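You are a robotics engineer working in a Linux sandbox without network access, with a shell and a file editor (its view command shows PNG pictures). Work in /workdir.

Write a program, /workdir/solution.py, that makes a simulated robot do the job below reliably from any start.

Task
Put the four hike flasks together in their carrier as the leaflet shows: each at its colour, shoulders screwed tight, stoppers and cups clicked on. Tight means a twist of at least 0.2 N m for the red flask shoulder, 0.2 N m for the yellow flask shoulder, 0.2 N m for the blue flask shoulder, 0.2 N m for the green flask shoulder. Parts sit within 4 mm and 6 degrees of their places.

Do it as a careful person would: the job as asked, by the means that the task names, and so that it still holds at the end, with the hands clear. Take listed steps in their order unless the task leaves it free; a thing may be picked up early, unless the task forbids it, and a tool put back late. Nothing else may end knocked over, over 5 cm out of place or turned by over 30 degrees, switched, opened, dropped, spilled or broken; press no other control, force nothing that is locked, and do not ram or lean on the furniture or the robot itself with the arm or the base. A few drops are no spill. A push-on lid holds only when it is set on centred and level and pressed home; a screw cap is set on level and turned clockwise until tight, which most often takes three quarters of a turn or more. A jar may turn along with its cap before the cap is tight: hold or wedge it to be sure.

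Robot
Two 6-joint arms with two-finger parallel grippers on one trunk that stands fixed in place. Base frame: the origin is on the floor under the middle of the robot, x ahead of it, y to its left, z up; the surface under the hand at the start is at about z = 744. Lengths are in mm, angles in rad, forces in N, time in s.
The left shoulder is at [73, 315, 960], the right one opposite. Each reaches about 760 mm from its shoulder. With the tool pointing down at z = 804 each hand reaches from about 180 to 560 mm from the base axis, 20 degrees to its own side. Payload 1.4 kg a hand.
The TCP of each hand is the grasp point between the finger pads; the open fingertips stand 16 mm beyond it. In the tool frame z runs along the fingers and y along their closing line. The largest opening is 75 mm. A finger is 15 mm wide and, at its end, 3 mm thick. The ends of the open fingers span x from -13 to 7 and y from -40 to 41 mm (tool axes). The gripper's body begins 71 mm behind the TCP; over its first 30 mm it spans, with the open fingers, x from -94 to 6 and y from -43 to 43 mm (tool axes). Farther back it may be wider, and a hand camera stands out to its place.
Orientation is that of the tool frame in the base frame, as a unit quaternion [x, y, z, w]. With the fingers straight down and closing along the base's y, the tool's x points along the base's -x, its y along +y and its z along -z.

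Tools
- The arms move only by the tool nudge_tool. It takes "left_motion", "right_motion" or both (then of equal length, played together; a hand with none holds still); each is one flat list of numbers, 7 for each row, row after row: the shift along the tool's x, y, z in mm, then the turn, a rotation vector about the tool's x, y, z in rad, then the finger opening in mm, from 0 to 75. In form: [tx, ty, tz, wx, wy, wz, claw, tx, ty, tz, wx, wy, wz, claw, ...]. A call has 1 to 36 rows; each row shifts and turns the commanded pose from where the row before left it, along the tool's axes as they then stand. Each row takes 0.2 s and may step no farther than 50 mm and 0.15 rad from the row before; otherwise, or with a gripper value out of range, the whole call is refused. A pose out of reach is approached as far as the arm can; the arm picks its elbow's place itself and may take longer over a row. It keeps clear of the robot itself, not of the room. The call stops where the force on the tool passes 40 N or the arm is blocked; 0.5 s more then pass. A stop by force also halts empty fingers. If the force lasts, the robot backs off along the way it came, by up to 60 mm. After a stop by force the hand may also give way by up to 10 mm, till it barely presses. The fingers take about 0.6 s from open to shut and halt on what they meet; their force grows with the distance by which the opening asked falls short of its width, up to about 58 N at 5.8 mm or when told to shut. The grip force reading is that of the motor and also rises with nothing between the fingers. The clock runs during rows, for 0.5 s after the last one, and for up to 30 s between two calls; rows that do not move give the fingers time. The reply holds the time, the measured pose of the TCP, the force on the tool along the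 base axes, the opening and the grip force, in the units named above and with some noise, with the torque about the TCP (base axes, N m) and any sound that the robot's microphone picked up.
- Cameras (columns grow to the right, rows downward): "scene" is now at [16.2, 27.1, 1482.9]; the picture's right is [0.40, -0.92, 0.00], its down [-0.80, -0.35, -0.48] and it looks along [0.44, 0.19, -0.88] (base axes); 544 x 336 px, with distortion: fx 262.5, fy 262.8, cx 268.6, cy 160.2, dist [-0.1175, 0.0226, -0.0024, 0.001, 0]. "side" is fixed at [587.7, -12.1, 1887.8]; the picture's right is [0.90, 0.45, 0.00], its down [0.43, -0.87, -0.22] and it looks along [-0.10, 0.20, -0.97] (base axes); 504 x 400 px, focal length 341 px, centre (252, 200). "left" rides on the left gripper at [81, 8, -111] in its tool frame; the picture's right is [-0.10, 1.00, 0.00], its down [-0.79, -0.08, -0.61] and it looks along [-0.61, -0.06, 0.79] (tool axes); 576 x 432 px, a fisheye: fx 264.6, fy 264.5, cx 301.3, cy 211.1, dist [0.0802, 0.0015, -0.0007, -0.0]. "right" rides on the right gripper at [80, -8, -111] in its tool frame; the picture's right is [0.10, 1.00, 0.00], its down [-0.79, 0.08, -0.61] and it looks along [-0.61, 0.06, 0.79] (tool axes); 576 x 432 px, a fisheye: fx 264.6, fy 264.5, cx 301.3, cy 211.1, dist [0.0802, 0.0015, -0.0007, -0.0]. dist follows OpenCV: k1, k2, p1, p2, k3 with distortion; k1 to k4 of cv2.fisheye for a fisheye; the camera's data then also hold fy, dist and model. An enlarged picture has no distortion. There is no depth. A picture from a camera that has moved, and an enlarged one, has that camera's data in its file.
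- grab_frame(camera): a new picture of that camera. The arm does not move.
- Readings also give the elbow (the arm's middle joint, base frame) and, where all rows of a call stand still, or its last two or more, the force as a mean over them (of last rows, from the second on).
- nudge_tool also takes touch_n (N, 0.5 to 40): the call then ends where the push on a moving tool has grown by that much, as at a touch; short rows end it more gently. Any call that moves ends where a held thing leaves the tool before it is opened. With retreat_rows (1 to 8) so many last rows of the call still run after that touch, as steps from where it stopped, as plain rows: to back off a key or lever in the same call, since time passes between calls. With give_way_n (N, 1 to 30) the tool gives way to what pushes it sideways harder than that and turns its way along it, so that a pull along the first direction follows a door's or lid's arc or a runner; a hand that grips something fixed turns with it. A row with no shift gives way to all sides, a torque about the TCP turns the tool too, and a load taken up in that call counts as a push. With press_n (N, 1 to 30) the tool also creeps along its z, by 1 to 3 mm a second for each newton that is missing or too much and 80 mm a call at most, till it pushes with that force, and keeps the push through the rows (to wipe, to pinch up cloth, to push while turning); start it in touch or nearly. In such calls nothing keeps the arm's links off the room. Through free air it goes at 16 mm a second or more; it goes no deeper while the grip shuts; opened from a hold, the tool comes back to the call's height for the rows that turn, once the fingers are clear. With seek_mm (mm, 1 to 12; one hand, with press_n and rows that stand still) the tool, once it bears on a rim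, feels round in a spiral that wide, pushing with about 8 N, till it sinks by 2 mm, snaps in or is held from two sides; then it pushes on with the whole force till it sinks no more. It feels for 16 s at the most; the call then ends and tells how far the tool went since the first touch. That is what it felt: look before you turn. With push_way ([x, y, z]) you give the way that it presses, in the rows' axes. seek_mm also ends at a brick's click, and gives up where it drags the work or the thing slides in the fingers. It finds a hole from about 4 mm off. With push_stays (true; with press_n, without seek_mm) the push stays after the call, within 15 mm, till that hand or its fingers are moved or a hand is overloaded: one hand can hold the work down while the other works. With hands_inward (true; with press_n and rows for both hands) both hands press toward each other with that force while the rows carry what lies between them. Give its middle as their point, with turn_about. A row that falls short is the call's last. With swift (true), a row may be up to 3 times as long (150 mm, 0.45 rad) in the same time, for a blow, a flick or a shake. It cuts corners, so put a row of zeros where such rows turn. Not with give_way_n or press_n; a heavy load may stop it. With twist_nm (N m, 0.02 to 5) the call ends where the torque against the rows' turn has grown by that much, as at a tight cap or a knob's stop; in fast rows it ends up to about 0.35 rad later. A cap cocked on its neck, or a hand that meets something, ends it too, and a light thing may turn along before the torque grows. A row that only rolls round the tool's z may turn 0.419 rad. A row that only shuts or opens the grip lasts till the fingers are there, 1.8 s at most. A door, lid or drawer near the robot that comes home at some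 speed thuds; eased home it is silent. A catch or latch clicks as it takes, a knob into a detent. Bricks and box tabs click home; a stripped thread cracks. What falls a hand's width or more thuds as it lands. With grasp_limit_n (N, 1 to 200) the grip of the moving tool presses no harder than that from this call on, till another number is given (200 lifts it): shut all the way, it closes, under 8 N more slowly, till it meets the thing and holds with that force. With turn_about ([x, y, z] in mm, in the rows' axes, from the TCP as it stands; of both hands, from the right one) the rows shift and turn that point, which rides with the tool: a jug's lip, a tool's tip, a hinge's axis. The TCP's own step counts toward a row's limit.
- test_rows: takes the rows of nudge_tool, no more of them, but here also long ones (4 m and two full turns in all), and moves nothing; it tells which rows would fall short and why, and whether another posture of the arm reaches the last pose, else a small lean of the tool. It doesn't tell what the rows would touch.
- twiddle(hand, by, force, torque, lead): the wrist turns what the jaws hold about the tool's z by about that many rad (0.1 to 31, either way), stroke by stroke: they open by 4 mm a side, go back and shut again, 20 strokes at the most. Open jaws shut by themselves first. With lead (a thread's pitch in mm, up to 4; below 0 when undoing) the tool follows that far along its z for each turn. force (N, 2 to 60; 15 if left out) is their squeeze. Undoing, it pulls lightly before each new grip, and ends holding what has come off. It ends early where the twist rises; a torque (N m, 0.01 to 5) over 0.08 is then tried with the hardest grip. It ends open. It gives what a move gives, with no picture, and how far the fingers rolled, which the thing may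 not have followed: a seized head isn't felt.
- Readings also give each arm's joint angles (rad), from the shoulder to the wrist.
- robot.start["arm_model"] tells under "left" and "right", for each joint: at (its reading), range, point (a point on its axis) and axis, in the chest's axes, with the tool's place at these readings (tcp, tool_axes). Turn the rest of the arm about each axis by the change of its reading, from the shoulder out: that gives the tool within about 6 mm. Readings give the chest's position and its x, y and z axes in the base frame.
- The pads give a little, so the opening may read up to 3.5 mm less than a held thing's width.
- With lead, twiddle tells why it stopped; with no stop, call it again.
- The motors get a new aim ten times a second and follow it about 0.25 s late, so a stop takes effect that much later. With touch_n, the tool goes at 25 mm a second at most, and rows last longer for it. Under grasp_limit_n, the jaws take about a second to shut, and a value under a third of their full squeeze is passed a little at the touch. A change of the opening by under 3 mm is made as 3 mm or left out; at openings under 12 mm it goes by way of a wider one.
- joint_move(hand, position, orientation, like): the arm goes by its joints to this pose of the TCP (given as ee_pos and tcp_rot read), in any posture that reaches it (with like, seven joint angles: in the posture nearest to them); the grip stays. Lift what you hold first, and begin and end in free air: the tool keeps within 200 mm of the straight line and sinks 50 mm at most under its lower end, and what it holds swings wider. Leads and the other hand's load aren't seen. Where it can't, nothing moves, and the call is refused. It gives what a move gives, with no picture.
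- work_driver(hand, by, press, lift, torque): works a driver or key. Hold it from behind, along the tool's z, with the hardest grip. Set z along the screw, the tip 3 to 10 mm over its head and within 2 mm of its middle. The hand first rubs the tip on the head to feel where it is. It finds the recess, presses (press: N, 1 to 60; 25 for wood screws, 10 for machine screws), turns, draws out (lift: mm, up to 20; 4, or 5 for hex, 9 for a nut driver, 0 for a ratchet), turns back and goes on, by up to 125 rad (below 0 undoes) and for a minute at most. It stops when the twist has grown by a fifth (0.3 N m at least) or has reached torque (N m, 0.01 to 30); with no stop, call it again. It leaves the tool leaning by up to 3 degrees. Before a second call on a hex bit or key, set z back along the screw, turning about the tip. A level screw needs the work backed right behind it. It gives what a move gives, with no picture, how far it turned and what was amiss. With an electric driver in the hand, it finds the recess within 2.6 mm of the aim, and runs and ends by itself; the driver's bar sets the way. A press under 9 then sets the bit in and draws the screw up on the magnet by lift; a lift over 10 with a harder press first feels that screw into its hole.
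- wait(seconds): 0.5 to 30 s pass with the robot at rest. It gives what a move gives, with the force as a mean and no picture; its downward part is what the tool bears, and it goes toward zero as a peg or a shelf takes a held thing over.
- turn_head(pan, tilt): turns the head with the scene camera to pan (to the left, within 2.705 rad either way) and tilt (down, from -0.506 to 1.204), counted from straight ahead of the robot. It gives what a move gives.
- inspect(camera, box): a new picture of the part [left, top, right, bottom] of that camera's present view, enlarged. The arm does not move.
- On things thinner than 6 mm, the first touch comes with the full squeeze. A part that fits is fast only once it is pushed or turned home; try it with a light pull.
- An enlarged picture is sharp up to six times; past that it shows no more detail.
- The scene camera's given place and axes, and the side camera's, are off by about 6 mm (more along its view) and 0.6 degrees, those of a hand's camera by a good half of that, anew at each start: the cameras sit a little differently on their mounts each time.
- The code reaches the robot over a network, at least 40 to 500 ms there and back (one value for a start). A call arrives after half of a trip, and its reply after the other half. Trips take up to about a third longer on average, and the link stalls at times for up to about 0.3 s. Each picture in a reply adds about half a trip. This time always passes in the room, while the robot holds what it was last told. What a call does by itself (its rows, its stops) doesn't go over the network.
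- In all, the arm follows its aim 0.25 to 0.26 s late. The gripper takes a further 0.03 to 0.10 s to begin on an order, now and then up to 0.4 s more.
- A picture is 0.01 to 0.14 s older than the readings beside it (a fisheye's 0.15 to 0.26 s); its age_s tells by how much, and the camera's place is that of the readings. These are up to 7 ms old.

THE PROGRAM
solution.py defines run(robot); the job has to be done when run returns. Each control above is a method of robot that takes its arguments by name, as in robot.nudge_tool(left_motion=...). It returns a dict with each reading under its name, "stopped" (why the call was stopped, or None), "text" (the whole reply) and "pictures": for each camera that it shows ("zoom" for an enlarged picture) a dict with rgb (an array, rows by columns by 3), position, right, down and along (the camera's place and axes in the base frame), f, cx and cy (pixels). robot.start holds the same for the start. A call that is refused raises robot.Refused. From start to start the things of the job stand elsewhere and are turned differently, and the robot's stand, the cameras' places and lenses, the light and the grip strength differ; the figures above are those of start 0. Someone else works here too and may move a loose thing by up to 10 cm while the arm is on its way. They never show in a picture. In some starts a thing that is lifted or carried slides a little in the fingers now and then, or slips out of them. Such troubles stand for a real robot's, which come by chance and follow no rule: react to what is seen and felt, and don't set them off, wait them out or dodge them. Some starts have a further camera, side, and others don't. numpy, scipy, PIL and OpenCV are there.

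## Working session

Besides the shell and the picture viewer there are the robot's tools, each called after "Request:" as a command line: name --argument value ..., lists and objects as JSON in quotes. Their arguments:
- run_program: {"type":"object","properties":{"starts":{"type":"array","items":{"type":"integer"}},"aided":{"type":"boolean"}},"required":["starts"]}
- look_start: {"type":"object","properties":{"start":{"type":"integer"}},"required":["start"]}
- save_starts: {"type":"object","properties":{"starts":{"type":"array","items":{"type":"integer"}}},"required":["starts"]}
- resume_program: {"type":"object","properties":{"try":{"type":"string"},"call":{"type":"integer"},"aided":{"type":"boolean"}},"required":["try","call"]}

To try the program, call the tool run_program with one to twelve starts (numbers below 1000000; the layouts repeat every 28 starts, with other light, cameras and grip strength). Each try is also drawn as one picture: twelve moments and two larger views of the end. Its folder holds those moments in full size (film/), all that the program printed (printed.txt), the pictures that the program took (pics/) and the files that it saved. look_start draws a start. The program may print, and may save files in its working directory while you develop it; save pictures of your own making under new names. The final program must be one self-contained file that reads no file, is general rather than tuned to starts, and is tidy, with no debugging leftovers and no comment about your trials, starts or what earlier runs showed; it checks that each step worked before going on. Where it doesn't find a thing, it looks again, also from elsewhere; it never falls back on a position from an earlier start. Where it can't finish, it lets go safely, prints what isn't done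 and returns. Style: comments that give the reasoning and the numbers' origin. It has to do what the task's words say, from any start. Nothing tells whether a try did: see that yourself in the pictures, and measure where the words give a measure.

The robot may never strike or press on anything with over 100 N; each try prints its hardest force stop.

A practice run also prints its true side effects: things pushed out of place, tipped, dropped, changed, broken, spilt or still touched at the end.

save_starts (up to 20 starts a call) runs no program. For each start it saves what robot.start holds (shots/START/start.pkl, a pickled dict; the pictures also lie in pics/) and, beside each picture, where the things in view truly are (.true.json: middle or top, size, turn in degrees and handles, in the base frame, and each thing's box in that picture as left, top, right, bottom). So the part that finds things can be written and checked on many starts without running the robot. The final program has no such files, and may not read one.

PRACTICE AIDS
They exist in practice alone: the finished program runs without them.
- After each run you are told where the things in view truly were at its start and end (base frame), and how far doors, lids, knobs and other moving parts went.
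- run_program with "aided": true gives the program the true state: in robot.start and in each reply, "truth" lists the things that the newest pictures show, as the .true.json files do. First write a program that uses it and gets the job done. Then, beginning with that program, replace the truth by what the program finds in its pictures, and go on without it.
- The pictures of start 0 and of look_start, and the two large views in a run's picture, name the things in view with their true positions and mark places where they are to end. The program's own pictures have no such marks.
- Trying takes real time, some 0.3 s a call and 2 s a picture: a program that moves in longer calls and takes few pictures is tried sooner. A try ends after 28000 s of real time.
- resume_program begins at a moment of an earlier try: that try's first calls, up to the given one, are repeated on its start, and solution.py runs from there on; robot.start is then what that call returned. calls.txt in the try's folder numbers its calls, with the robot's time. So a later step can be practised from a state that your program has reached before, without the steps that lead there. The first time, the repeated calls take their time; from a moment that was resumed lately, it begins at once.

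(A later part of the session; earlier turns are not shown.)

```bash
cd /workdir; cat src/e_arm.py src/g_sight.py
```

```text
# ---------------------------------------------------------------------------- moving an arm

# Measured on the arms: each joint is a spring toward its aim, and dry friction leaves it short
# of that aim by an angle that hardly depends on anything but the way it came.
STIFFNESS = np.array([80, 80, 80, 10, 10, 10]) * 1e3   # N mm per rad
FRICTION = np.array([5.3, 17, 19, 18, 11.5, 11.3]) * 1e-3
SHAKE = FRICTION * (1, 1, -1, 1, 1, 1)  # so all joints slide, but the TCP hardly moves
MOST_LEAD = 0.68  # rad: if the tool ends 0.7 rad off its aim, the robot takes it for blocked
ROW_SHIFT, ROW_TURN, ROWS_PER_CALL = 47.0, 0.14, 36     # just within what nudge_tool takes
OPEN = 75.0
PAD = np.array([-1.0, 0.0, 9.0])  # where parts are held: at any tilt the fingers end 8 mm lower


class Mishap(Exception):
    """A step did not work out. It can be tried again after a new look."""


def step_between(pose, goal):
    """The shift and turn from one pose to another, in the axes of the first."""
    step = inverse(pose) @ goal
    return np.r_[step[:3, 3], rotation_vector(step[:3, :3])]


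def in_rows(step):
    return max(np.linalg.norm(step[:3]) / ROW_SHIFT, np.linalg.norm(step[3:]) / ROW_TURN)


class Arm:
    """Steers one arm by its joints, making up for their friction and softness."""

    def __init__(self, rig, hand):
        self.rig, self.hand, self.side = rig, hand, hand.side
        self.aim, self.opening, self.parked = None, OPEN, False
        self.sag = np.zeros(6)  # how far the joints hang from their aim, friction apart

    def stuck(self, reason):
        self.aim, self.sag = None, np.zeros(6)
        return Mishap(f"the {self.side} arm {reason}")

    def anchor(self):
        """Rows count from the robot's aim, which it does not tell: so give it a known one."""
        self.aim = np.clip(self.hand.q + self.sag, JOINT_MIN, JOINT_MAX)
        pose = forward(self.side, self.aim)[0]
        self.rig.call("joint_move", hand=self.side, position=pose[:3, 3].tolist(),
                      orientation=Rotation.from_matrix(pose[:3, :3]).as_quat().tolist())

    def play(self, aims, **options):
        """Send the joints through these aims, a row for each unless that is too far."""
        if self.aim is None:
            self.anchor()
        rows, waiting = [], list(np.clip(aims, JOINT_MIN, JOINT_MAX))
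        while waiting:
            step = step_between(forward(self.side, self.aim)[0], forward(self.side, waiting[0])[0])
            if in_rows(step) > 1:
                waiting.insert(0, self.aim + (waiting[0] - self.aim) / np.ceil(in_rows(step)))
            else:
                rows.append([*step, self.opening])
                self.aim = waiting.pop(0)
        for first in range(0, len(rows), ROWS_PER_CALL):
            options[self.side + "_motion"] = np.ravel(rows[first:first + ROWS_PER_CALL]).tolist()
            reply = self.rig.call("nudge_tool", **options)
            if reply["stopped"]:
                raise self.stuck(reply["stopped"])
            if "would meet" in reply["text"]:
                raise self.stuck("would meet the robot")

    def timed(self, path, speed):
        """Rows along a path of joint angles, easing in and out. Speed is a share of the most."""
        poses = [forward(self.side, q)[0] for q in path]
        run = np.cumsum([0] + [in_rows(step_between(*pair)) + 1e-9
                               for pair in zip(poses, poses[1:])])
        count = int(run[-1] * np.pi / 2 / speed) + 2
        at = run[-1] * (1 - np.cos(np.linspace(0, np.pi, count + 1))) / 2
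        return np.array([np.interp(at, run, angles) for angles in np.transpose(path)]).T

    def joints_for(self, pose):
        q, room = self.hand.joints_for(pose)
        if room < -0.03:
            raise Mishap(f"the {self.side} arm does not reach {pose[:3, 3].round()}")
        return q

    def give(self, q):
        """How far the aim must lead the joints for the pads to push down with one newton."""
        truly = q + self.hand.error()
        pads = carry(forward(self.side, truly)[0], PAD)
        return -jacobian(self.side, truly, pads)[2] / STIFFNESS

    def follow(self, path, speed=0.9, force=0):
        """Move along the path, aiming ahead of each joint by its friction. Meanwhile push down
        with this force, or with as much of it as a stretched arm can keep up."""
        lean = self.give(path[-1]) @ forward(self.side, path[-1])[1]
        force = min(force, MOST_LEAD / np.linalg.norm(lean))
        rows = self.timed([self.hand.q, *path], speed)
        ways = np.clip(np.diff(rows, axis=0) / 2e-4, -1, 1)
        aims = [q + self.sag + force * self.give(q) + way * FRICTION
                for q, way in zip(rows[1:], ways)]
        self.play(aims if force else aims + aims[-1:] * 2)

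    def line(self, goal, speed=0.3):
        start = self.hand.pose()
        step = step_between(start, goal)
        self.follow([self.joints_for(start @ frame(rotation(part[3:]), part[:3]))
                     for part in np.linspace(step / 6, step, 6)], speed)

    def shake(self, goal, rows=0, strength=1.9, then=()):
        """Shift the aim to the goal in so many rows while shaking the joints loose. The shaking
        then dies away, which leaves them where springs and load balance, as if without friction."""
        start = self.hand.q + self.sag if self.aim is None else self.aim
        aims = [*np.linspace(start, goal, rows + 1)[1:], *[goal] * 12]
        sizes = [strength] * rows + list(np.linspace(strength, 0.6, 12))
        self.play([aim + size * SHAKE * (-1) ** ((i - rows) // 2 % 2)
                   for i, (aim, size) in enumerate(zip(aims, sizes))] + [goal, goal, *then])

    def settle(self, pose, sideways, height):
        """Come to rest at the pose. A stretched arm ends each shake some millimetres off by
        chance, so after four of them the tolerances widen, by up to 2.5 mm."""
        q = self.joints_for(pose)
        for count in range(9):
            share, slack = max(0.9 - 0.2 * count, 0.4), max(count - 3, 0) / 2
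            self.shake(q + self.sag)
            self.sag = np.clip(self.sag + share * (q - self.hand.q), -2 * FRICTION, 2 * FRICTION)
            if self.is_at(pose, sideways + slack, height + slack):
                return
        raise self.stuck(f"does not get to {pose[:3, 3].round()}")

    def is_at(self, pose, sideways, height):
        miss = pose[:3, 3] - self.hand.pose()[:3, 3]
        return np.linalg.norm(miss[:2]) < sideways and abs(miss[2]) < height

    def push(self, force, strength=1.0):
        """Push straight down from where the hand is. A hard push eases off to 15 N within the
        call, as a stretched arm would end too far off its aim."""
        rest, give = self.hand.q + self.sag, self.give(self.hand.q)
        self.shake(rest + force * give, 2, strength, [rest + 15 * give] if force > 15 else [])

    def relax(self):
        """Take all push and twist off, so that the hand does not jump when it lets go."""
        rest = self.hand.q + self.sag
        self.play(np.linspace(rest if self.aim is None else self.aim, rest, 4)[[1, 2, 3, 3]])

    def fingers(self, opening):
        self.opening = opening
        self.play([self.hand.q + self.sag if self.aim is None else self.aim] * 4)

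    def back_out(self):
        """Open a little and draw straight up; by plain rows if the arm cannot be steered here."""
        self.opening = min(self.hand.width + 20, OPEN) if self.opening == 0 else self.opening
        try:
            self.fingers(self.opening)
            self.line(shifted(self.hand.pose(), 40 * UP))
        except Mishap:
            rows = [[*rise * self.hand.pose()[2, :3], 0, 0, 0, self.opening]
                    for rise in [0] * 4 + [8] * 5]
            self.aim = None
            self.rig.call("nudge_tool", **{self.side + "_motion": np.ravel(rows).tolist()})


class Rig:
    """The robot, with the world kept up to date on all that it reads."""

    def __init__(self, robot):
        self.robot, self.world, self.heard = robot, World(), ""
        self.arms = [Arm(self, self.world.hands[side]) for side in ("right", "left")]
        self.take(robot.start)

    def take(self, reply):
        self.reply = reply
        for side, hand in self.world.hands.items():
            turn = Rotation.from_quat(reply[side + "_tcp_rot"]).as_matrix()
            # The pose is read more finely than the joint angles, so they are taken from it.
            hand.read(backward(side, frame(turn, reply[side + "_ee_pos"]))[0],
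                      reply[side + "_width"])

    def call(self, control, **arguments):
        try:
            reply = getattr(self.robot, control)(**arguments)
        except self.robot.Refused as refusal:
            for arm in self.arms:
                arm.aim = None
            raise Mishap(f"the robot refused {control}: {refusal}") from refusal
        self.heard += "".join(line for line in reply["text"].splitlines() if "heard" in line)
        if "left_ee_pos" in reply:
            self.take(reply)
        return reply

    def go(self, arm, goal):
        path = Room(arm.hand, max(arm.opening, arm.hand.width)).route(arm.hand.q, goal)
        arm.aim, arm.parked = None, False  # over many rows the aim drifts, so anchor it anew
        arm.follow(path)
        if not arm.is_at(arm.hand.pose_at(goal), 20, 30):
            raise arm.stuck("fell short of its goal")

    def park(self, arm):
        if not arm.parked:
            self.go(arm, PARKED[arm.side])
            arm.parked = True

    def travel(self, arm, pose):
        """Bring a hand to a pose in free air. The other arm makes way first."""
        for other in self.arms:
            if other is not arm:
                self.park(other)
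        self.go(arm, arm.joints_for(pose))


# ---------------------------------------------------------------------------- looking

# Postures in which the arms are high, and out of the head's view and of each other's way.
PARKED = {"left": np.array([1.9, 0.15, 1.45, 1.0, 0, 0]),
          "right": np.array([-0.6, 0, 1.6, 1.2, 0, 0])}
# Poses (place, heading, tilt) from which the hand cameras overlook the table. All joints differ
# among them, which tells the joints' errors apart.
LOOKOUTS = {
    "right": [((400, -50, 1020), 1.2, 0.6), ((300, 50, 990), 0.1, 0.45),
              ((350, -20, 980), 0.9, 0.2), ((520, -110, 980), 0.9, 0.5),
              ((330, -250, 1000), 0.2, 0.6)],
    "left": [((330, 400, 990), -0.5, 0.45), ((330, 60, 1000), 0.3, 0.5),
             ((360, 250, 980), 0, 0.15), ((400, 300, 1040), 0.1, 0.7),
             ((490, 500, 975), -0.4, 0.5), ((280, 560, 990), 0.7, 0.4)],
}
HEAD_PANS = (0.35, -0.15, 0.8)  # from the first, the head sees all that the arms can reach


def shows(matches, thing):
    """Whether the thing, or one that rides on it, is seen in its place."""
    return any(match.good and other.rides_on(thing) for other, match in matches.items())


class Sight:
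    """Keeps the world in step with what the cameras see."""

    def __init__(self, rig):
        self.rig, self.world = rig, rig.world
        self.calibrated = set()  # the cameras whose pose has been found
        self.doubted = set()     # the things that a hand did not find in their place
        self.strays = set()      # the parts that have been lost and found again

    def picture(self, camera, part=None):
        reply = (self.rig.call("inspect", camera=camera, box=[int(edge) for edge in part])
                 if part is not None else self.rig.call("grab_frame", camera=camera))
        return next(iter(reply["pictures"].values()))

    def review(self, picture, camera):
        """Fit all known things to the picture, those first that tell most about the camera."""
        world, matches = self.world, {}
        eye = camera.pose()[:3, 3]
        for thing in sorted(world.known(), key=lambda thing: (
                thing is not world.carrier, thing is world.leaflet,
                np.linalg.norm(thing.middle() - eye) / thing.shape.reach)):
            matches[thing] = match = world.match(picture, camera, thing)
            if match.good:
                match.accept()
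                self.calibrated.add(camera)
            elif camera not in self.calibrated:
                break
        return matches

    def look(self, arm):
        """Look through a hand's camera. Gives the picture and each thing's match with it."""
        hand, picture = arm.hand, Picture(self.picture(arm.side))
        if not hand.camera.parent:
            mount = inverse(forward(arm.side, hand.q)[0]) @ picture.pose_read
            hand.camera.attach(hand, hand.pose() @ mount, HAND_MOUNT)
        for thing in self.world.known():
            if thing.parent in (self.world.table, self.world.carrier):
                thing.loosen(0.15)
        return picture, self.review(picture, hand.camera)

    def lookouts(self):
        """Look from each lookout in turn, and yield the arm, its picture and the matches."""
        for arm in self.rig.arms:
            for lookout in LOOKOUTS[arm.side]:
                self.rig.travel(arm, tool_pose(*lookout))
                picture, matches = self.look(arm)
                fingers = self.world.match(picture, arm.hand.camera, arm.hand.gripper)
                if fingers.good and arm.opening == OPEN:
                    fingers.accept()
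                if arm.hand.camera in self.calibrated:
                    yield arm, picture, matches

    def tour(self):
        """The views from all lookouts. The parts that they speak against are forgotten."""
        views, evidence = [], Counter()
        for arm, picture, matches in self.lookouts():
            views.append(View(picture, arm.hand.camera))
            evidence.update({thing: match.evidence for thing, match in matches.items()})
        for part in self.world.parts:
            if part.parent is self.world.table and evidence[part] < -0.2:
                part.parent = None
        return views

    def close_ups(self, place):
        """Views of a place from the lookouts, nearest first, enlarged three times."""
        views = []
        for arm, whole, _ in self.lookouts():
            seen, half = carry(inverse(arm.hand.camera.pose()), place), whole.size / 6
            if unit(seen)[2] > 0.65:  # farther aside, an enlargement is stretched too much
                centre = np.clip(whole.pixels(seen), half, whole.size - half)
                close = self.picture(arm.side, [*centre - half, *centre + half])
                views.append(View(Picture(close, whole.cast), arm.hand.camera))
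        return sorted(views, key=lambda view: np.linalg.norm(view.eye[:3, 3] - place))

    def overview(self, pan):
        """The head's view of the table, from 3 x 3 enlargements: a stopper is 10 px wide in one."""
        for arm in self.rig.arms:
            self.rig.park(arm)
        self.rig.call("turn_head", pan=pan, tilt=1.0)
        size = np.tile(self.rig.robot.start["pictures"]["scene"]["rgb"].shape[1::-1], 2)
        tiles = [np.clip((i, j, i + 1, j + 1) * size / 3 + (-2, -2, 2, 2), 0, size)
                 for i, j in box(range(3), range(3))]
        picture = Picture(stitch([self.picture("scene", tile) for tile in tiles]))
        self.world.head.attach(None, picture.pose_read, HEAD_MOUNT)
        self.calibrated.add(self.world.head)
        while self.doubted:
            self.doubted.pop().parent = None
        matches = self.review(picture, self.world.head)
        for thing, match in matches.items():
            missed = match.visible if thing is self.world.carrier else match.gone
            if missed and not shows(matches, thing) and thing.parent is self.world.table:
                thing.parent = None
        return picture

    def search(self, picture, camera, things, cells):
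        """Search the cells for these things, standing upright. The carrier may be turned any
        way, and the leaflet faces the robot."""
        turns = {"carrier": np.arange(0, 2 * np.pi, 0.06), "leaflet": np.arange(-0.5, 0.5, 0.025)}
        for name, like in itertools.groupby(things, key=str):
            stances = [frame(about(2, turn)) for turn in turns.get(name, [0])]
            self.world.search(picture, camera, list(like), stances, cells)

    def lost(self):
        """The parts whose place is not known, the tall ones first, as they may hide others."""
        return sorted([part for part in self.world.parts if not part.parent],
                      key=lambda part: -part.shape.height)

    def search_landmarks(self, picture):
        """Search the head's view for the carrier and the leaflet, as far as they are lost."""
        world = self.world
        # The search takes long for a thing that may be turned, so begin in the likeliest area.
        for cells in (cells_around(WORK_MIDDLE, 200), ALL_CELLS):
            if not world.carrier.parent:
                self.search(picture, world.head, [world.carrier], cells)
        if world.carrier.parent and not world.leaflet.parent:
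            behind = world.carrier.middle() + (200, 0, 0)
            self.search(picture, world.head, [world.leaflet], cells_around(behind, 150))

    def candidates(self, part, view):
        """The poses, on the table or on the carrier, in which one view may show a fallen part."""
        world, poses = self.world, []
        for height, cells, count in ((0, ALL_CELLS, 16),
                                     (30, cells_around(world.carrier.middle(), 180), 24)):
            raised = [shifted(pose, height * UP) for pose in stances(part.shape, [np.pi / 2])]
            for pose in world.scan(view.picture, view, part, raised, cells):
                if len(poses) < count and not any(
                        np.allclose(carry(pose - other, part.shape.middle), 0, atol=15)
                        and abs(pose[:3, 2] @ other[:3, 2]) > 0.85 for other in poses):
                    poses.append(pose)
        return poses

    def examine(self, part, seats):
        """From afar, the ends of a part look alike, and so may other things. Close-ups decide."""
        pose, middle, shape = part.pose(), part.middle(), part.shape
        leaning = [twist(np.r_[along * shape.height * pose[:3, 2], turn * pose[:3, 0]], middle)
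                   @ pose for along, turn in box((0, -0.17, 0.17), (0, np.pi))]
        resting = [shifted(way, [*middle[:2], self.world.table.pose()[2, 3]])
                   for way in stances(shape, shape.leans)]
        part.parent = None
        self.strays.add(part)
        views = self.close_ups(middle)
        self.world.judge(part, box(leaning, [LEANING]) + box(seats, [IN_MOUTH])
                         + box(resting, [RESTING]), views, 0.09 * len(views))

    def search_fallen(self, part, seats, fresh, views):
        """Search each fresh view for a lost part, and let all views judge what it offers."""
        refuted = []
        for view in fresh:
            guesses = box(self.candidates(part, view), [LEANING]) + box(seats, [IN_MOUTH])
            guesses = [(pose, doubt) for pose, doubt in guesses if not any(
                np.allclose(carry(pose, part.shape.middle), place, atol=25) for place in refuted)]
            others = [other for other in views if other is not view]
            self.world.judge(part, guesses, [view] + others, 0.27)
            if part.parent:
                refuted.append(part.middle())
                self.examine(part, seats)
            if part.parent:
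                return

    def find_lost(self, seats, untouched=False):
        """Look for all things whose place is not known, from ever more views. Untouched parts
        stand upright. The function seats gives a part's poses in flasks that it may fall into."""
        world, views = self.world, []
        for pan in HEAD_PANS:
            picture = self.overview(pan)
            self.search_landmarks(picture)
            if not world.carrier.parent:
                continue
            if self.lost():
                if untouched:
                    self.search(picture, world.head, self.lost(), ALL_CELLS)
                fresh = [View(picture, world.head)] + ([] if views else self.tour())
                views += fresh
                for part in self.lost():
                    self.search_fallen(part, seats(part), fresh, views)
            if not self.lost():
                return

    def confirm_carrier(self, arm):
        """Make sure that the carrier is where it should be. A hand that is tilted far out does
        not see what is below it; then it draws back to look, high over all things."""
        carrier, here, base = self.world.carrier, arm.hand.q, ARM_BASE[arm.side]
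        if not shows(self.look(arm)[1], carrier):
            heading = bearing(carrier.middle() - base)
            self.rig.travel(arm, tool_pose(base + about(2, heading) @ (320, 0, 100), heading, 0.4))
            self.confirm(arm, carrier)
            self.rig.go(arm, here)

    def confirm(self, arm, thing):
        """Make sure that the thing is where the hand is about to work on it."""
        world, before = self.world, thing.middle()
        thing.loosen(3)
        picture, matches = self.look(arm)
        # If a part is half hidden or lies among others, the fingers will have to tell.
        there = shows(matches, thing) or thing in matches and not matches[thing].gone and (
            matches[thing].outline.share < 0.4 or not stands(thing.pose()))
        for other, match in matches.items():
            if other.parent is world.table and other is not world.leaflet and (
                    match.gone or (other is thing and not there)):
                # Someone may have moved it, by up to 100 mm. If it is not found, the arms
                # still keep clear of its old place.
                old = other.pose()
                self.search(picture, arm.hand.camera, [other], cells_around(other.middle(), 110))
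                if not other.parent:
                    other.put(world.table, old, FIXED)
                    self.doubted.add(other)
                elif other is thing:
                    there = True
        if not there or np.linalg.norm(thing.middle() - before) > 12:
            raise Mishap(f"the {thing} is no longer where it was")
```

```bash
cd /workdir; cat src/f_plan.py; grep -n -A45 'lined liner TRUE rel well \[  0.    0.  140.2' runs/069_start8/log.txt | cut -c1-220 | head -70
```

```text
# ---------------------------------------------------------------------------- planning

# The leaflet's steps. The pads hold a part at the height grip, give or take the leeway; a fallen
# one may also be taken at the spare heights. Its foot meets the flask at the height mouth, comes
# to rest at rest and ends at seat, all counted from the floor of the well. At about this tilt
# the hand sees both the part and its seat.
Step = namedtuple("Step", "grip leeway spare mouth rest seat tilt")
STEPS = {
    "case": Step(98, 6, (25, 43, 62, 80), 33, 0, 0, 0.5),
    "liner": Step(137, 3, (25, 45, 65, 85, 105), 125.5, 5, 5, 0.5),
    "shoulder": Step(14.5, 2, (7,), 151, 119, 113, 0.3),
    "stopper": Step(27.5, 2, (17, 22), 154, 139, 137, 0.4),
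    "cup": Step(30, 5, (14,), 169, 132, 130, 0.4),
}
HOVER = 10.0     # a part is lined up this far over the mouth,
ARRIVE = 35.0    # after it was carried to this height over it
HEADINGS = np.radians(np.arange(-180, 180, 10))
SPINS = np.array([frame(about(2, heading)) for heading in HEADINGS])
HOPELESS = 30.0  # the cost from which a move is not tried
SIGHT_LINE = np.linspace((81, 0, -111), PAD, 8)  # from a hand's camera to its pads


def opening_for(part):
    return min(2 * part.shape.radius + 24, OPEN)


def grip_at(height, tilt):
    """The tool's pose in the axes of the part that it holds."""
    return tool_pose(height * UP, 0, tilt) @ frame(place=-PAD)


def pinched(tool, place):
    """The point of a part's axis that is between the pads, in the part's axes."""
    return carry(inverse(place) @ tool, PAD) * UP


def holding(place, grip, like):
    """The tool's pose for this grip on a round part at this place, heading like another pose."""
    heading = bearing(place[:3, :3].T @ like[:3, 1]) - bearing(grip[:3, 1])
    return place @ frame(about(2, heading)) @ grip


def stance(shape, heading, lean):
    """A round shape's pose on the table, with its middle over the origin."""
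    turn = about(2, heading) @ about(1, lean)
    return frame(turn, [*(-turn @ shape.middle)[:2], shape.extent(-turn[2])])


def stances(shape, leans):
    """Upright, upside down, and lying at these leans toward every second heading."""
    return [stance(shape, *way) for way in [(0, 0), (0, np.pi), *box(HEADINGS[::2], leans)]]


def stands(place):
    return place[2, 2] > 0.97


def backed_off(tool, shape, place):
    """The tool drawn off the part, as nearly upward as its pads can slide, and a little back."""
    way = unit(UP - tool[2, 1] * tool[:3, 1])
    clear = (place[:3, 3] - carry(tool, PAD)) @ way + shape.extent(way @ place[:3, :3]) + 30
    return shifted(tool, (clear + 25 * tool[:3, 2] @ way) * way - 25 * tool[:3, 2])


def hand_balls(opening):
    """Balls (x, y, z, radius) in tool axes that cover fingers, body, motor and camera."""
    balls = [(x, sign * (opening + thick) / 2, z, thick / 2) for sign in (-1, 1)
             for z, back, thick in ((14, -7, 4), (4, -15, 5.5), (-10, -24, 6.5), (-24, -38, 11),
                                    (-40, -64, 18), (-56, -93, 24))
             for x in np.linspace(back + thick / 2, 7 - thick / 2, 3 - back // 40)]
    balls += box((-78, -44, -10), (-28, 0, 28), [-84], [19])
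    return np.array(balls + [(-44, 0, -115, 31), (-44, 0, -145, 31), (15, 0, -120, 16),
                             (48, 0, -124, 16), (83, 0, -120, 23)])


class Room:
    """What an arm has to keep clear of, as things stand now."""

    def __init__(self, hand, opening, but=()):
        world, self.hand, self.balls = hand.world, hand, hand_balls(opening)
        self.tips = np.array(box((-7, 7), (-opening / 2 - 3, opening / 2 + 3), [16]))
        self.floor, self.solids = world.table.pose()[2, 3], []
        for thing in world.known():
            if thing in but:
                continue
            if thing.rides_on(hand):
                skin = np.vstack([circle(thing.shape.radius, z, np.arange(0, 6.2, 0.63))[0]
                                  for z in np.linspace(0, thing.shape.height, 5)])
                skin = carry(inverse(hand.pose()) @ thing.pose(), skin)
                self.balls = np.vstack([self.balls, np.pad(skin, ((0, 0), (0, 1)))])
            else:
                self.solids.append((thing.shape, inverse(thing.pose())))
        self.radii = np.r_[self.balls[:, 3], 36, 42, 45, 42, 42]

    def gaps(self, postures):
        """For each posture, the arm's distance from each solid, the table and the plate."""
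        centres = []
        for q in postures:
            tool, axes, (*_, elbow, fourth, wrist, _) = forward(self.hand.side,
                                                                q + self.hand.error())
            centres.append(np.vstack([carry(tool, self.balls[:, :3]), wrist, wrist - 63 * axes[4],
                                      np.linspace(fourth, elbow, 5)[:3]]))
        centres = np.array(centres) + self.hand.shift()
        gaps = [shape.distance(carry(back, centres)) for shape, back in self.solids]
        # Fingertips may come close to the table, as the soft arm makes a touch harmless.
        gaps.append(centres[..., 2] - self.floor + 6 * (self.radii < 4))
        # The robot keeps off its plate by its readings, which are up to 15 mm off at the camera.
        gaps.append(PLATE.distance(centres) - 15)
        return np.min(gaps - self.radii, axis=2).T

    def lift(self, tool):
        """How far a hand that leans has to be raised for its lower finger to clear the table."""
        return max(self.floor + 1 - carry(tool, self.tips)[:, 2].min(), 0)

    def blindness(self, tools):
        """How much things block the hand's view of its pads at each pose, from 0 to 1."""
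        lines = np.array([carry(tool, SIGHT_LINE) for tool in tools])
        gaps = [shape.distance(carry(back, lines)) for shape, back in self.solids]
        return np.clip(1 - np.min(gaps, axis=(0, 2)) / 12, 0, 1)

    def costs(self, shape, place, grip, rise):
        """How bad each heading is for taking or leaving a part at a place, by way of this rise:
        for being near things, the joints' limits or a snag, for a twisted or leaning hand, and
        for a blocked view."""
        costs, tools, postures = np.full(len(HEADINGS), np.inf), place @ SPINS @ grip, []
        for i, tool in enumerate(tools):
            if tool[2, 2] > 0 or abs(tool[2, 1]) > 0.8 or self.lift(tool) > 7:
                continue
            tool = shifted(tool, self.lift(tool) * UP)
            q, room = self.hand.joints_for(tool)
            if room > 0:
                others, rooms = zip(self.hand.joints_for(shifted(tool, rise * UP)),
                                    self.hand.joints_for(backed_off(tool, shape, place)))
                if min(rooms) > 0:
                    costs[i] = (0.12 / (min(room, *rooms) + 0.02) + q[4] ** 2 + 0.15 * q[5] ** 2
                                + 12 * tool[2, 1] ** 2)
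                    costs[i] += 3 * sum(in_rows(step_between(tool, snag)) < 2
                                        for snag in self.hand.snags)
                    postures += [q, *others]
        if postures:
            gaps = self.gaps(postures).reshape(len(postures) // 3, 3, -1).min(axis=1)
            costs[costs < np.inf] += nearness(gaps) + 5 * self.blindness(tools[costs < np.inf])
        return np.where(costs < HOPELESS, costs, np.inf)

    def route(self, start, goal):
        """A short and clear path of joint angles: up and in, across, out and down."""
        def corners(q):
            pose, plane = self.hand.pose_at(q), about(2, q[0])
            return np.clip([self.hand.joints_for(shifted(pose, plane @ (-back, 0, up)))[0]
                            for up in (0, 50, 110, 190) for back in (0, 70, 160)],
                           JOINT_MIN + 0.03, JOINT_MAX - 0.03)

        def length(a, b):
            return np.linalg.norm((a - b) * (1, 1, 0.8, 0.5, 0.4, 0.3))

        def leg(a, b):
            return np.linspace(a, b, int(length(a, b) / 0.05) + 2)

        def ends(q):
            return [(c, length(q, c), self.gaps(leg(q, c)).min(axis=0)) for c in corners(q)]

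        def cost(way, gaps):
            return 0.8 * way + nearness(gaps - 10)  # a moving arm strays by some 10 mm

        choices = [(a, b, out + length(a, b) + down, np.minimum(first, last))
                   for (a, out, first), (b, down, last) in box(ends(start), ends(goal))]
        best, path = np.inf, None
        for a, b, way, gaps in sorted(choices, key=lambda choice: cost(*choice[2:])):
            if cost(way, gaps) > best - 0.05:
                break
            total = cost(way, np.minimum(gaps, self.gaps(leg(a, b)).min(axis=0)))
            if total < best:
                best, path = total, [*leg(start, a), *leg(a, b), *leg(b, goal)]
        if best > cost(0, self.gaps([start, goal]).min(axis=0)) + HOPELESS:
            raise Mishap(f"the {self.hand.side} arm has no clear way")
        return path


def nearness(gaps):
    """A cost for gaps under 50 mm: 1 for one of 10 mm, and hopeless at a touch."""
    return np.linalg.norm(12 / np.clip(gaps, 0.3, 50) - 12 / 50 + np.maximum(-gaps, 0), axis=-1)


def fastens(part, grip):
    """A hand that is tilted by over 55 degrees can set a shoulder on, but hardly swing round it."""
    return part.kind != "shoulder" or grip[2, 2] < -0.57


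def best_stroke(costs):
    """The cost and the two end headings of the best span for screwing stroke by stroke."""
    spans = [(costs[i:j + 1].max() + 2.5 / (HEADINGS[j] - HEADINGS[i]), HEADINGS[j], HEADINGS[i])
             for i in range(len(costs)) for j in range(i + 2, min(i + 14, len(costs)))]
    return min(spans)


# The arm takes the part with this grip and about this pose of the tool, and brings it to the
# place: its seat, or else a spot on the table from which it can be taken better.
Move = namedtuple("Move", "cost arm part grip tool place final", defaults=[None] * 6)


class Planner:
    """Chooses arm, grip and way for a part. The same tilt of the hand has to do at both ends of
    a move, but as all parts are round, the headings are free."""

    def __init__(self, arms, part, flask):
        self.arms, self.part, self.flask, self.step = arms, part, flask, STEPS[part.kind]
        self.goals = [(flask.place(self.step.seat), 0)]  # places, with the cost from there on
        self.in_mouth, self.known_costs = flask.has_in_mouth(part), {}

    def leaving(self, arm, grip, place, final):
        """The cost of leaving the part at the place, and the tool's pose for it."""
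        room = Room(arm.hand, opening_for(self.part), [self.part, *self.flask.parts * final])
        costs = room.costs(self.part.shape, place, grip,
                           ARRIVE + final * (self.step.mouth - self.step.seat))
        cost, heading = costs.min(), HEADINGS[costs.argmin()]
        if final and not fastens(self.part, grip):
            cost += np.inf if self.in_mouth else 9  # about what it costs to take it anew
        elif final and self.part.kind == "shoulder":
            cost, *ends = best_stroke(costs)
            heading = np.mean(ends)
        cost += final * 15 * (np.arctan2(grip[0, 2], -grip[2, 2]) - self.step.tilt) ** 2
        return cost, place @ frame(about(2, heading)) @ grip

    def takings(self, place, gone=()):
        """The ways to take the part from this place, were some things gone: moves without a goal,
        the best first."""
        step, shape, moves = self.step, self.part.shape, []
        grips = (box([step.grip], np.arange(0.1, 1.45, 0.1)) if stands(place)
                 else box([step.grip, *step.spare], np.arange(-3.1, 3.15, 0.15)))
        for arm in self.arms:
            room = Room(arm.hand, opening_for(self.part),
                        [self.part, *gone] + (self.flask.parts if self.in_mouth else []))
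            for height, tilt in grips:
                grip = grip_at(height, tilt)
                if min(shape.distance(carry(grip, room.balls[:, :3])) - room.balls[:, 3]) > 4:
                    costs = room.costs(shape, place, grip, ARRIVE)
                    tool = place @ SPINS[costs.argmin()] @ grip
                    cost = costs.min() + 3 * (np.arccos(-tool[2, 2]) - step.tilt) ** 2
                    moves.append(Move(cost, arm, self.part, grip, tool, final=height == step.grip))
        return sorted([move for move in moves if move.cost < np.inf], key=lambda move: move.cost)

    def best_move(self, takings):
        """The best of these takings, each with the best of the goals."""
        best = Move(np.inf)
        for (i, (place, onward)), move in box(enumerate(self.goals), takings):
            if move.cost + onward < best.cost and (move.final or i):
                key = i, move.arm, move.grip.tobytes()
                if key not in self.known_costs:
                    self.known_costs[key] = self.leaving(move.arm, move.grip, place, i == 0)[0]
                cost = move.cost + self.known_costs[key] + onward
                if cost < best.cost:
                    best = move._replace(cost=cost, place=place, final=i == 0)
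        return best

    def next_move(self, standing=(), lying=()):
        """The best first move. If the seat is hard to get to at once, the part may first stand at
        one of these places, and before that lie at one. Each stop costs 3 in itself. A part in
        the mouth stays there, as it may already hold and would take the flask along."""
        takings = self.takings(self.part.pose())
        best = self.best_move(takings)
        for places, least in ((standing, 6), (lying, 14)):
            if takings and not self.in_mouth and best.cost > takings[0].cost + least:
                self.goals += [(place, self.best_move(self.takings(place)).cost + 3)
                               for place in places]
                best = self.best_move(takings)
        return best

    def move_aside(self, standing, lying, gone):
        """The best move to any of these places, were some things gone. Lying means a stop more."""
        self.goals = [(None, np.inf), *box(standing, [0]), *box(lying, [6])]
        return self.best_move(self.takings(self.part.pose(), gone))


91:179/449   lined liner TRUE rel well [  0.    0.  140.2] tilt 1
92-183/470   TRUE MOVE (7, 'green flask case') [507.0, 25.0, 818.0] -> [504.0, 22.0, 817.0] 3
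93-183/470   push 4 [ 93.7 105.9] TRUE rel well [ 18.   16.  110.2] tilt 23
94-186/475   look 11/12 liner:0.25GONE liner est[501.  24. 969.] err[ 31.5  28.6 -17.3] tilt 0.8/40
95-188/483   settle x2 [0.6 0.1 1. ] [ -1.  -2. -16.  -7.  -4.   1.]
96-189/483   look 11/12 liner:0.24GONE liner est[504.  25. 962.] err[ 31.2  28.1 -17.3] tilt 0.2/40
97-190/488   settle x1 [ 0.   0.5 -0.6] [ -0.  -7.  -8. -14.  -0.   2.]
98-191/488   look 11/12 liner:0.23GONE liner est[503.  25. 961.] err[ 31.2  28.3 -17.2] tilt 0.2/41
99-191/488   lined liner TRUE rel well [-31.  -27.  152.2] tilt 41
100-195/508   push 4 [ 6.1 21.2] TRUE rel well [-43.  -37.   60.2] tilt 60
101-198/513   look 10/12 liner:0.14GONE liner est[501.  23. 963.] err[ 43.9  38.3 -36.6] tilt 0.4/61
102-200/521   settle x2 [ 0.4  0.3 -0.8] [ -1. -14. -10.  -7.  -1.   3.]
103-201/521   look 10/12 liner:0.15GONE liner est[498.  22. 960.] err[ 43.   38.7 -37.1] tilt 0.2/61
104-201/521   lined liner TRUE rel well [-48.  -41.  171.2] tilt 61
105-205/541   push 4 [ 7.9 14.8] TRUE rel well [-50.  -44.   56.2] tilt 62
106-208/547   look 10/12 liner:0.13GONE liner est[501.  22. 966.] err[ 43.8  38.4 -35.7] tilt 0.6/61
107-209/551   settle x1 [-0.3 -1.1  4. ] [  0.  -6. -12.  -8.  -3.   4.]
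108-210/551   look 10/12 liner:0.17GONE liner est[505.  26. 965.] err[ 43.1  37.8 -36.4] tilt 0.3/61
109-211/556   settle x1 [-0.3  0.5 -0.7] [ -1.  -7. -14.  -7.  -5.   3.]
110-212/556   look 10/12 liner:0.14GONE liner est[504.  29. 961.] err[ 43.   38.6 -36.3] tilt 0.1/61
111-212/556   lined liner TRUE rel well [-42.  -34.  171.2] tilt 61
112-216/576   push 4 [ 1.7 17.7] TRUE rel well [-47.  -38.   58.2] tilt 61
113-219/581   look 10/12 liner:0.16GONE liner est[500.  24. 963.] err[ 43.7  38.8 -36.2] tilt 0.1/61
114-221/589   settle x2 [-0.2 -0.2  1.3] [ -1. -14. -13.  -6.   2.   5.]
115-222/589   look 10/12 liner:0.15GONE liner est[495.  20. 962.] err[ 43.   38.7 -36.2] tilt 0.1/61
116-222/589   lined liner TRUE rel well [-51.  -43.  172.2] tilt 61
117-226/610   push 4 [ 5.  16.4] TRUE rel well [-49.  -42.   57.2] tilt 62
118-229/615   look 10/12 liner:0.09GONE liner est[501.  23. 966.] err[ 43.3  38.2 -35.5] tilt 0.5/61
119-231/623   settle x2 [-0.6  0.8  2.1] [  3.  -5.  -3. -11.   4.   5.]
120-232/623   look 10/12 liner:0.12GONE liner est[497.  27. 963.] err[ 43.5  38.2 -36. ] tilt 0.1/61
121-233/628   settle x1 [-0.6  0.2 -3.5] [ 2. -7. -9. -9.  3.  4.]
122-234/628   look 10/12 liner:0.12GONE liner est[497.  26. 958.] err[ 43.4  37.2 -36.4] tilt 0.4/62
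123-235/632   settle x1 [ 0.3  0.6 -0.9] [  1. -11.  -6. -10.   4.   5.]
124-236/632   look 10/12 liner:0.11GONE liner est[498.  27. 960.] err[ 43.2  37.2 -36. ] tilt 0.2/61
125-236/632   lined liner TRUE rel well [-49.  -34.  170.2] tilt 61
126-240/652   push 4 [ 3.9 16.8] TRUE rel well [-49.  -40.   57.2] tilt 61
127-243/658   look 10/12 liner:0.13GONE liner est[499.  23. 965.] err[ 43.5  37.9 -36.2] tilt 0.5/61
128-244/662   settle x1 [ 0.2 -0.2 -2.1] [  1. -10. -15.  -3.   3.   7.]
129-245/662   look 10/12 liner:0.11GONE liner est[501.  22. 958.] err[ 43.2  37.3 -36.8] tilt 0.2/62
130-245/662   lined liner TRUE rel well [-46.  -39.  169.2] tilt 62
131-249/683   push 4 [ 6.5 15.7] TRUE rel well [-49.  -43.   56.2] tilt 62
132-251/688 Mishap: the liner does not go into the green flask.
133-254/694   look 4/8 liner:0.07GONE liner est[ 486. -234.  857.] err[ 54.2  10.3 -36. ] tilt 0.3/61
134-257/704   settle x2 [-0.8  0.5 -0.2] [ -2.  -5.  -8. -12.  -0.  -1.]
135-258/704   look 4/8 liner:0.13GONE liner est[ 484. -234.  828.] err[ 53.9  10.7 -35.7] tilt 0.3/61
136-259/709   settle x1 [0.5 0.1 0.5] [-2. -5. -8. -9.  0.  0.]
```

```bash
cd /workdir; ls runs/069_start8 | head -30; ls runs/069_start8 | wc -l; sed -n 175,187p runs/069_start8/calls.txt | cut -c1-700; cat dev/build.sh; wc -l dev/hooks.py 2>/dev/null
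```

```text
calls.txt
close0355.pkl
close0402.pkl
close0443.pkl
close0549.pkl
close0591.pkl
close0638.pkl
close0679.pkl
close0726.pkl
close0765.pkl
close1004.pkl
close1051.pkl
close1092.pkl
film
film.png
log.txt
pics
printed.txt
snap.pkl
solution.py
state0049.pkl
state0080.pkl
state0107.pkl
state0132.pkl
state0156.pkl
state0443.pkl
state0765.pkl
state0793.pkl
state0825.pkl
state0858.pkl
301
175 441.1 s nudge_tool
176 444.6 s nudge_tool
177 444.8 s grab_frame
178 449.0 s nudge_tool
179 449.3 s grab_frame
180 455.4 s nudge_tool
181 460.4 s nudge_tool
182 465.5 s nudge_tool
183 469.7 s nudge_tool
184 471.2 s nudge_tool
185 475.2 s nudge_tool
186 475.4 s grab_frame
187 479.5 s nudge_tool
#!/bin/bash
# build.sh N : dev build that aborts after N mishaps;  build.sh final
cd /workdir; cat src/*.py > solution.py
if [ "$1" != final ]; then cat dev/hooks.py >> solution.py; echo "MAXMIS=$1" >> solution.py; echo "$2" >> solution.py; fi
python -m py_compile solution.py && wc -l solution.py; rm -rf __pycache__
194 dev/hooks.py
```

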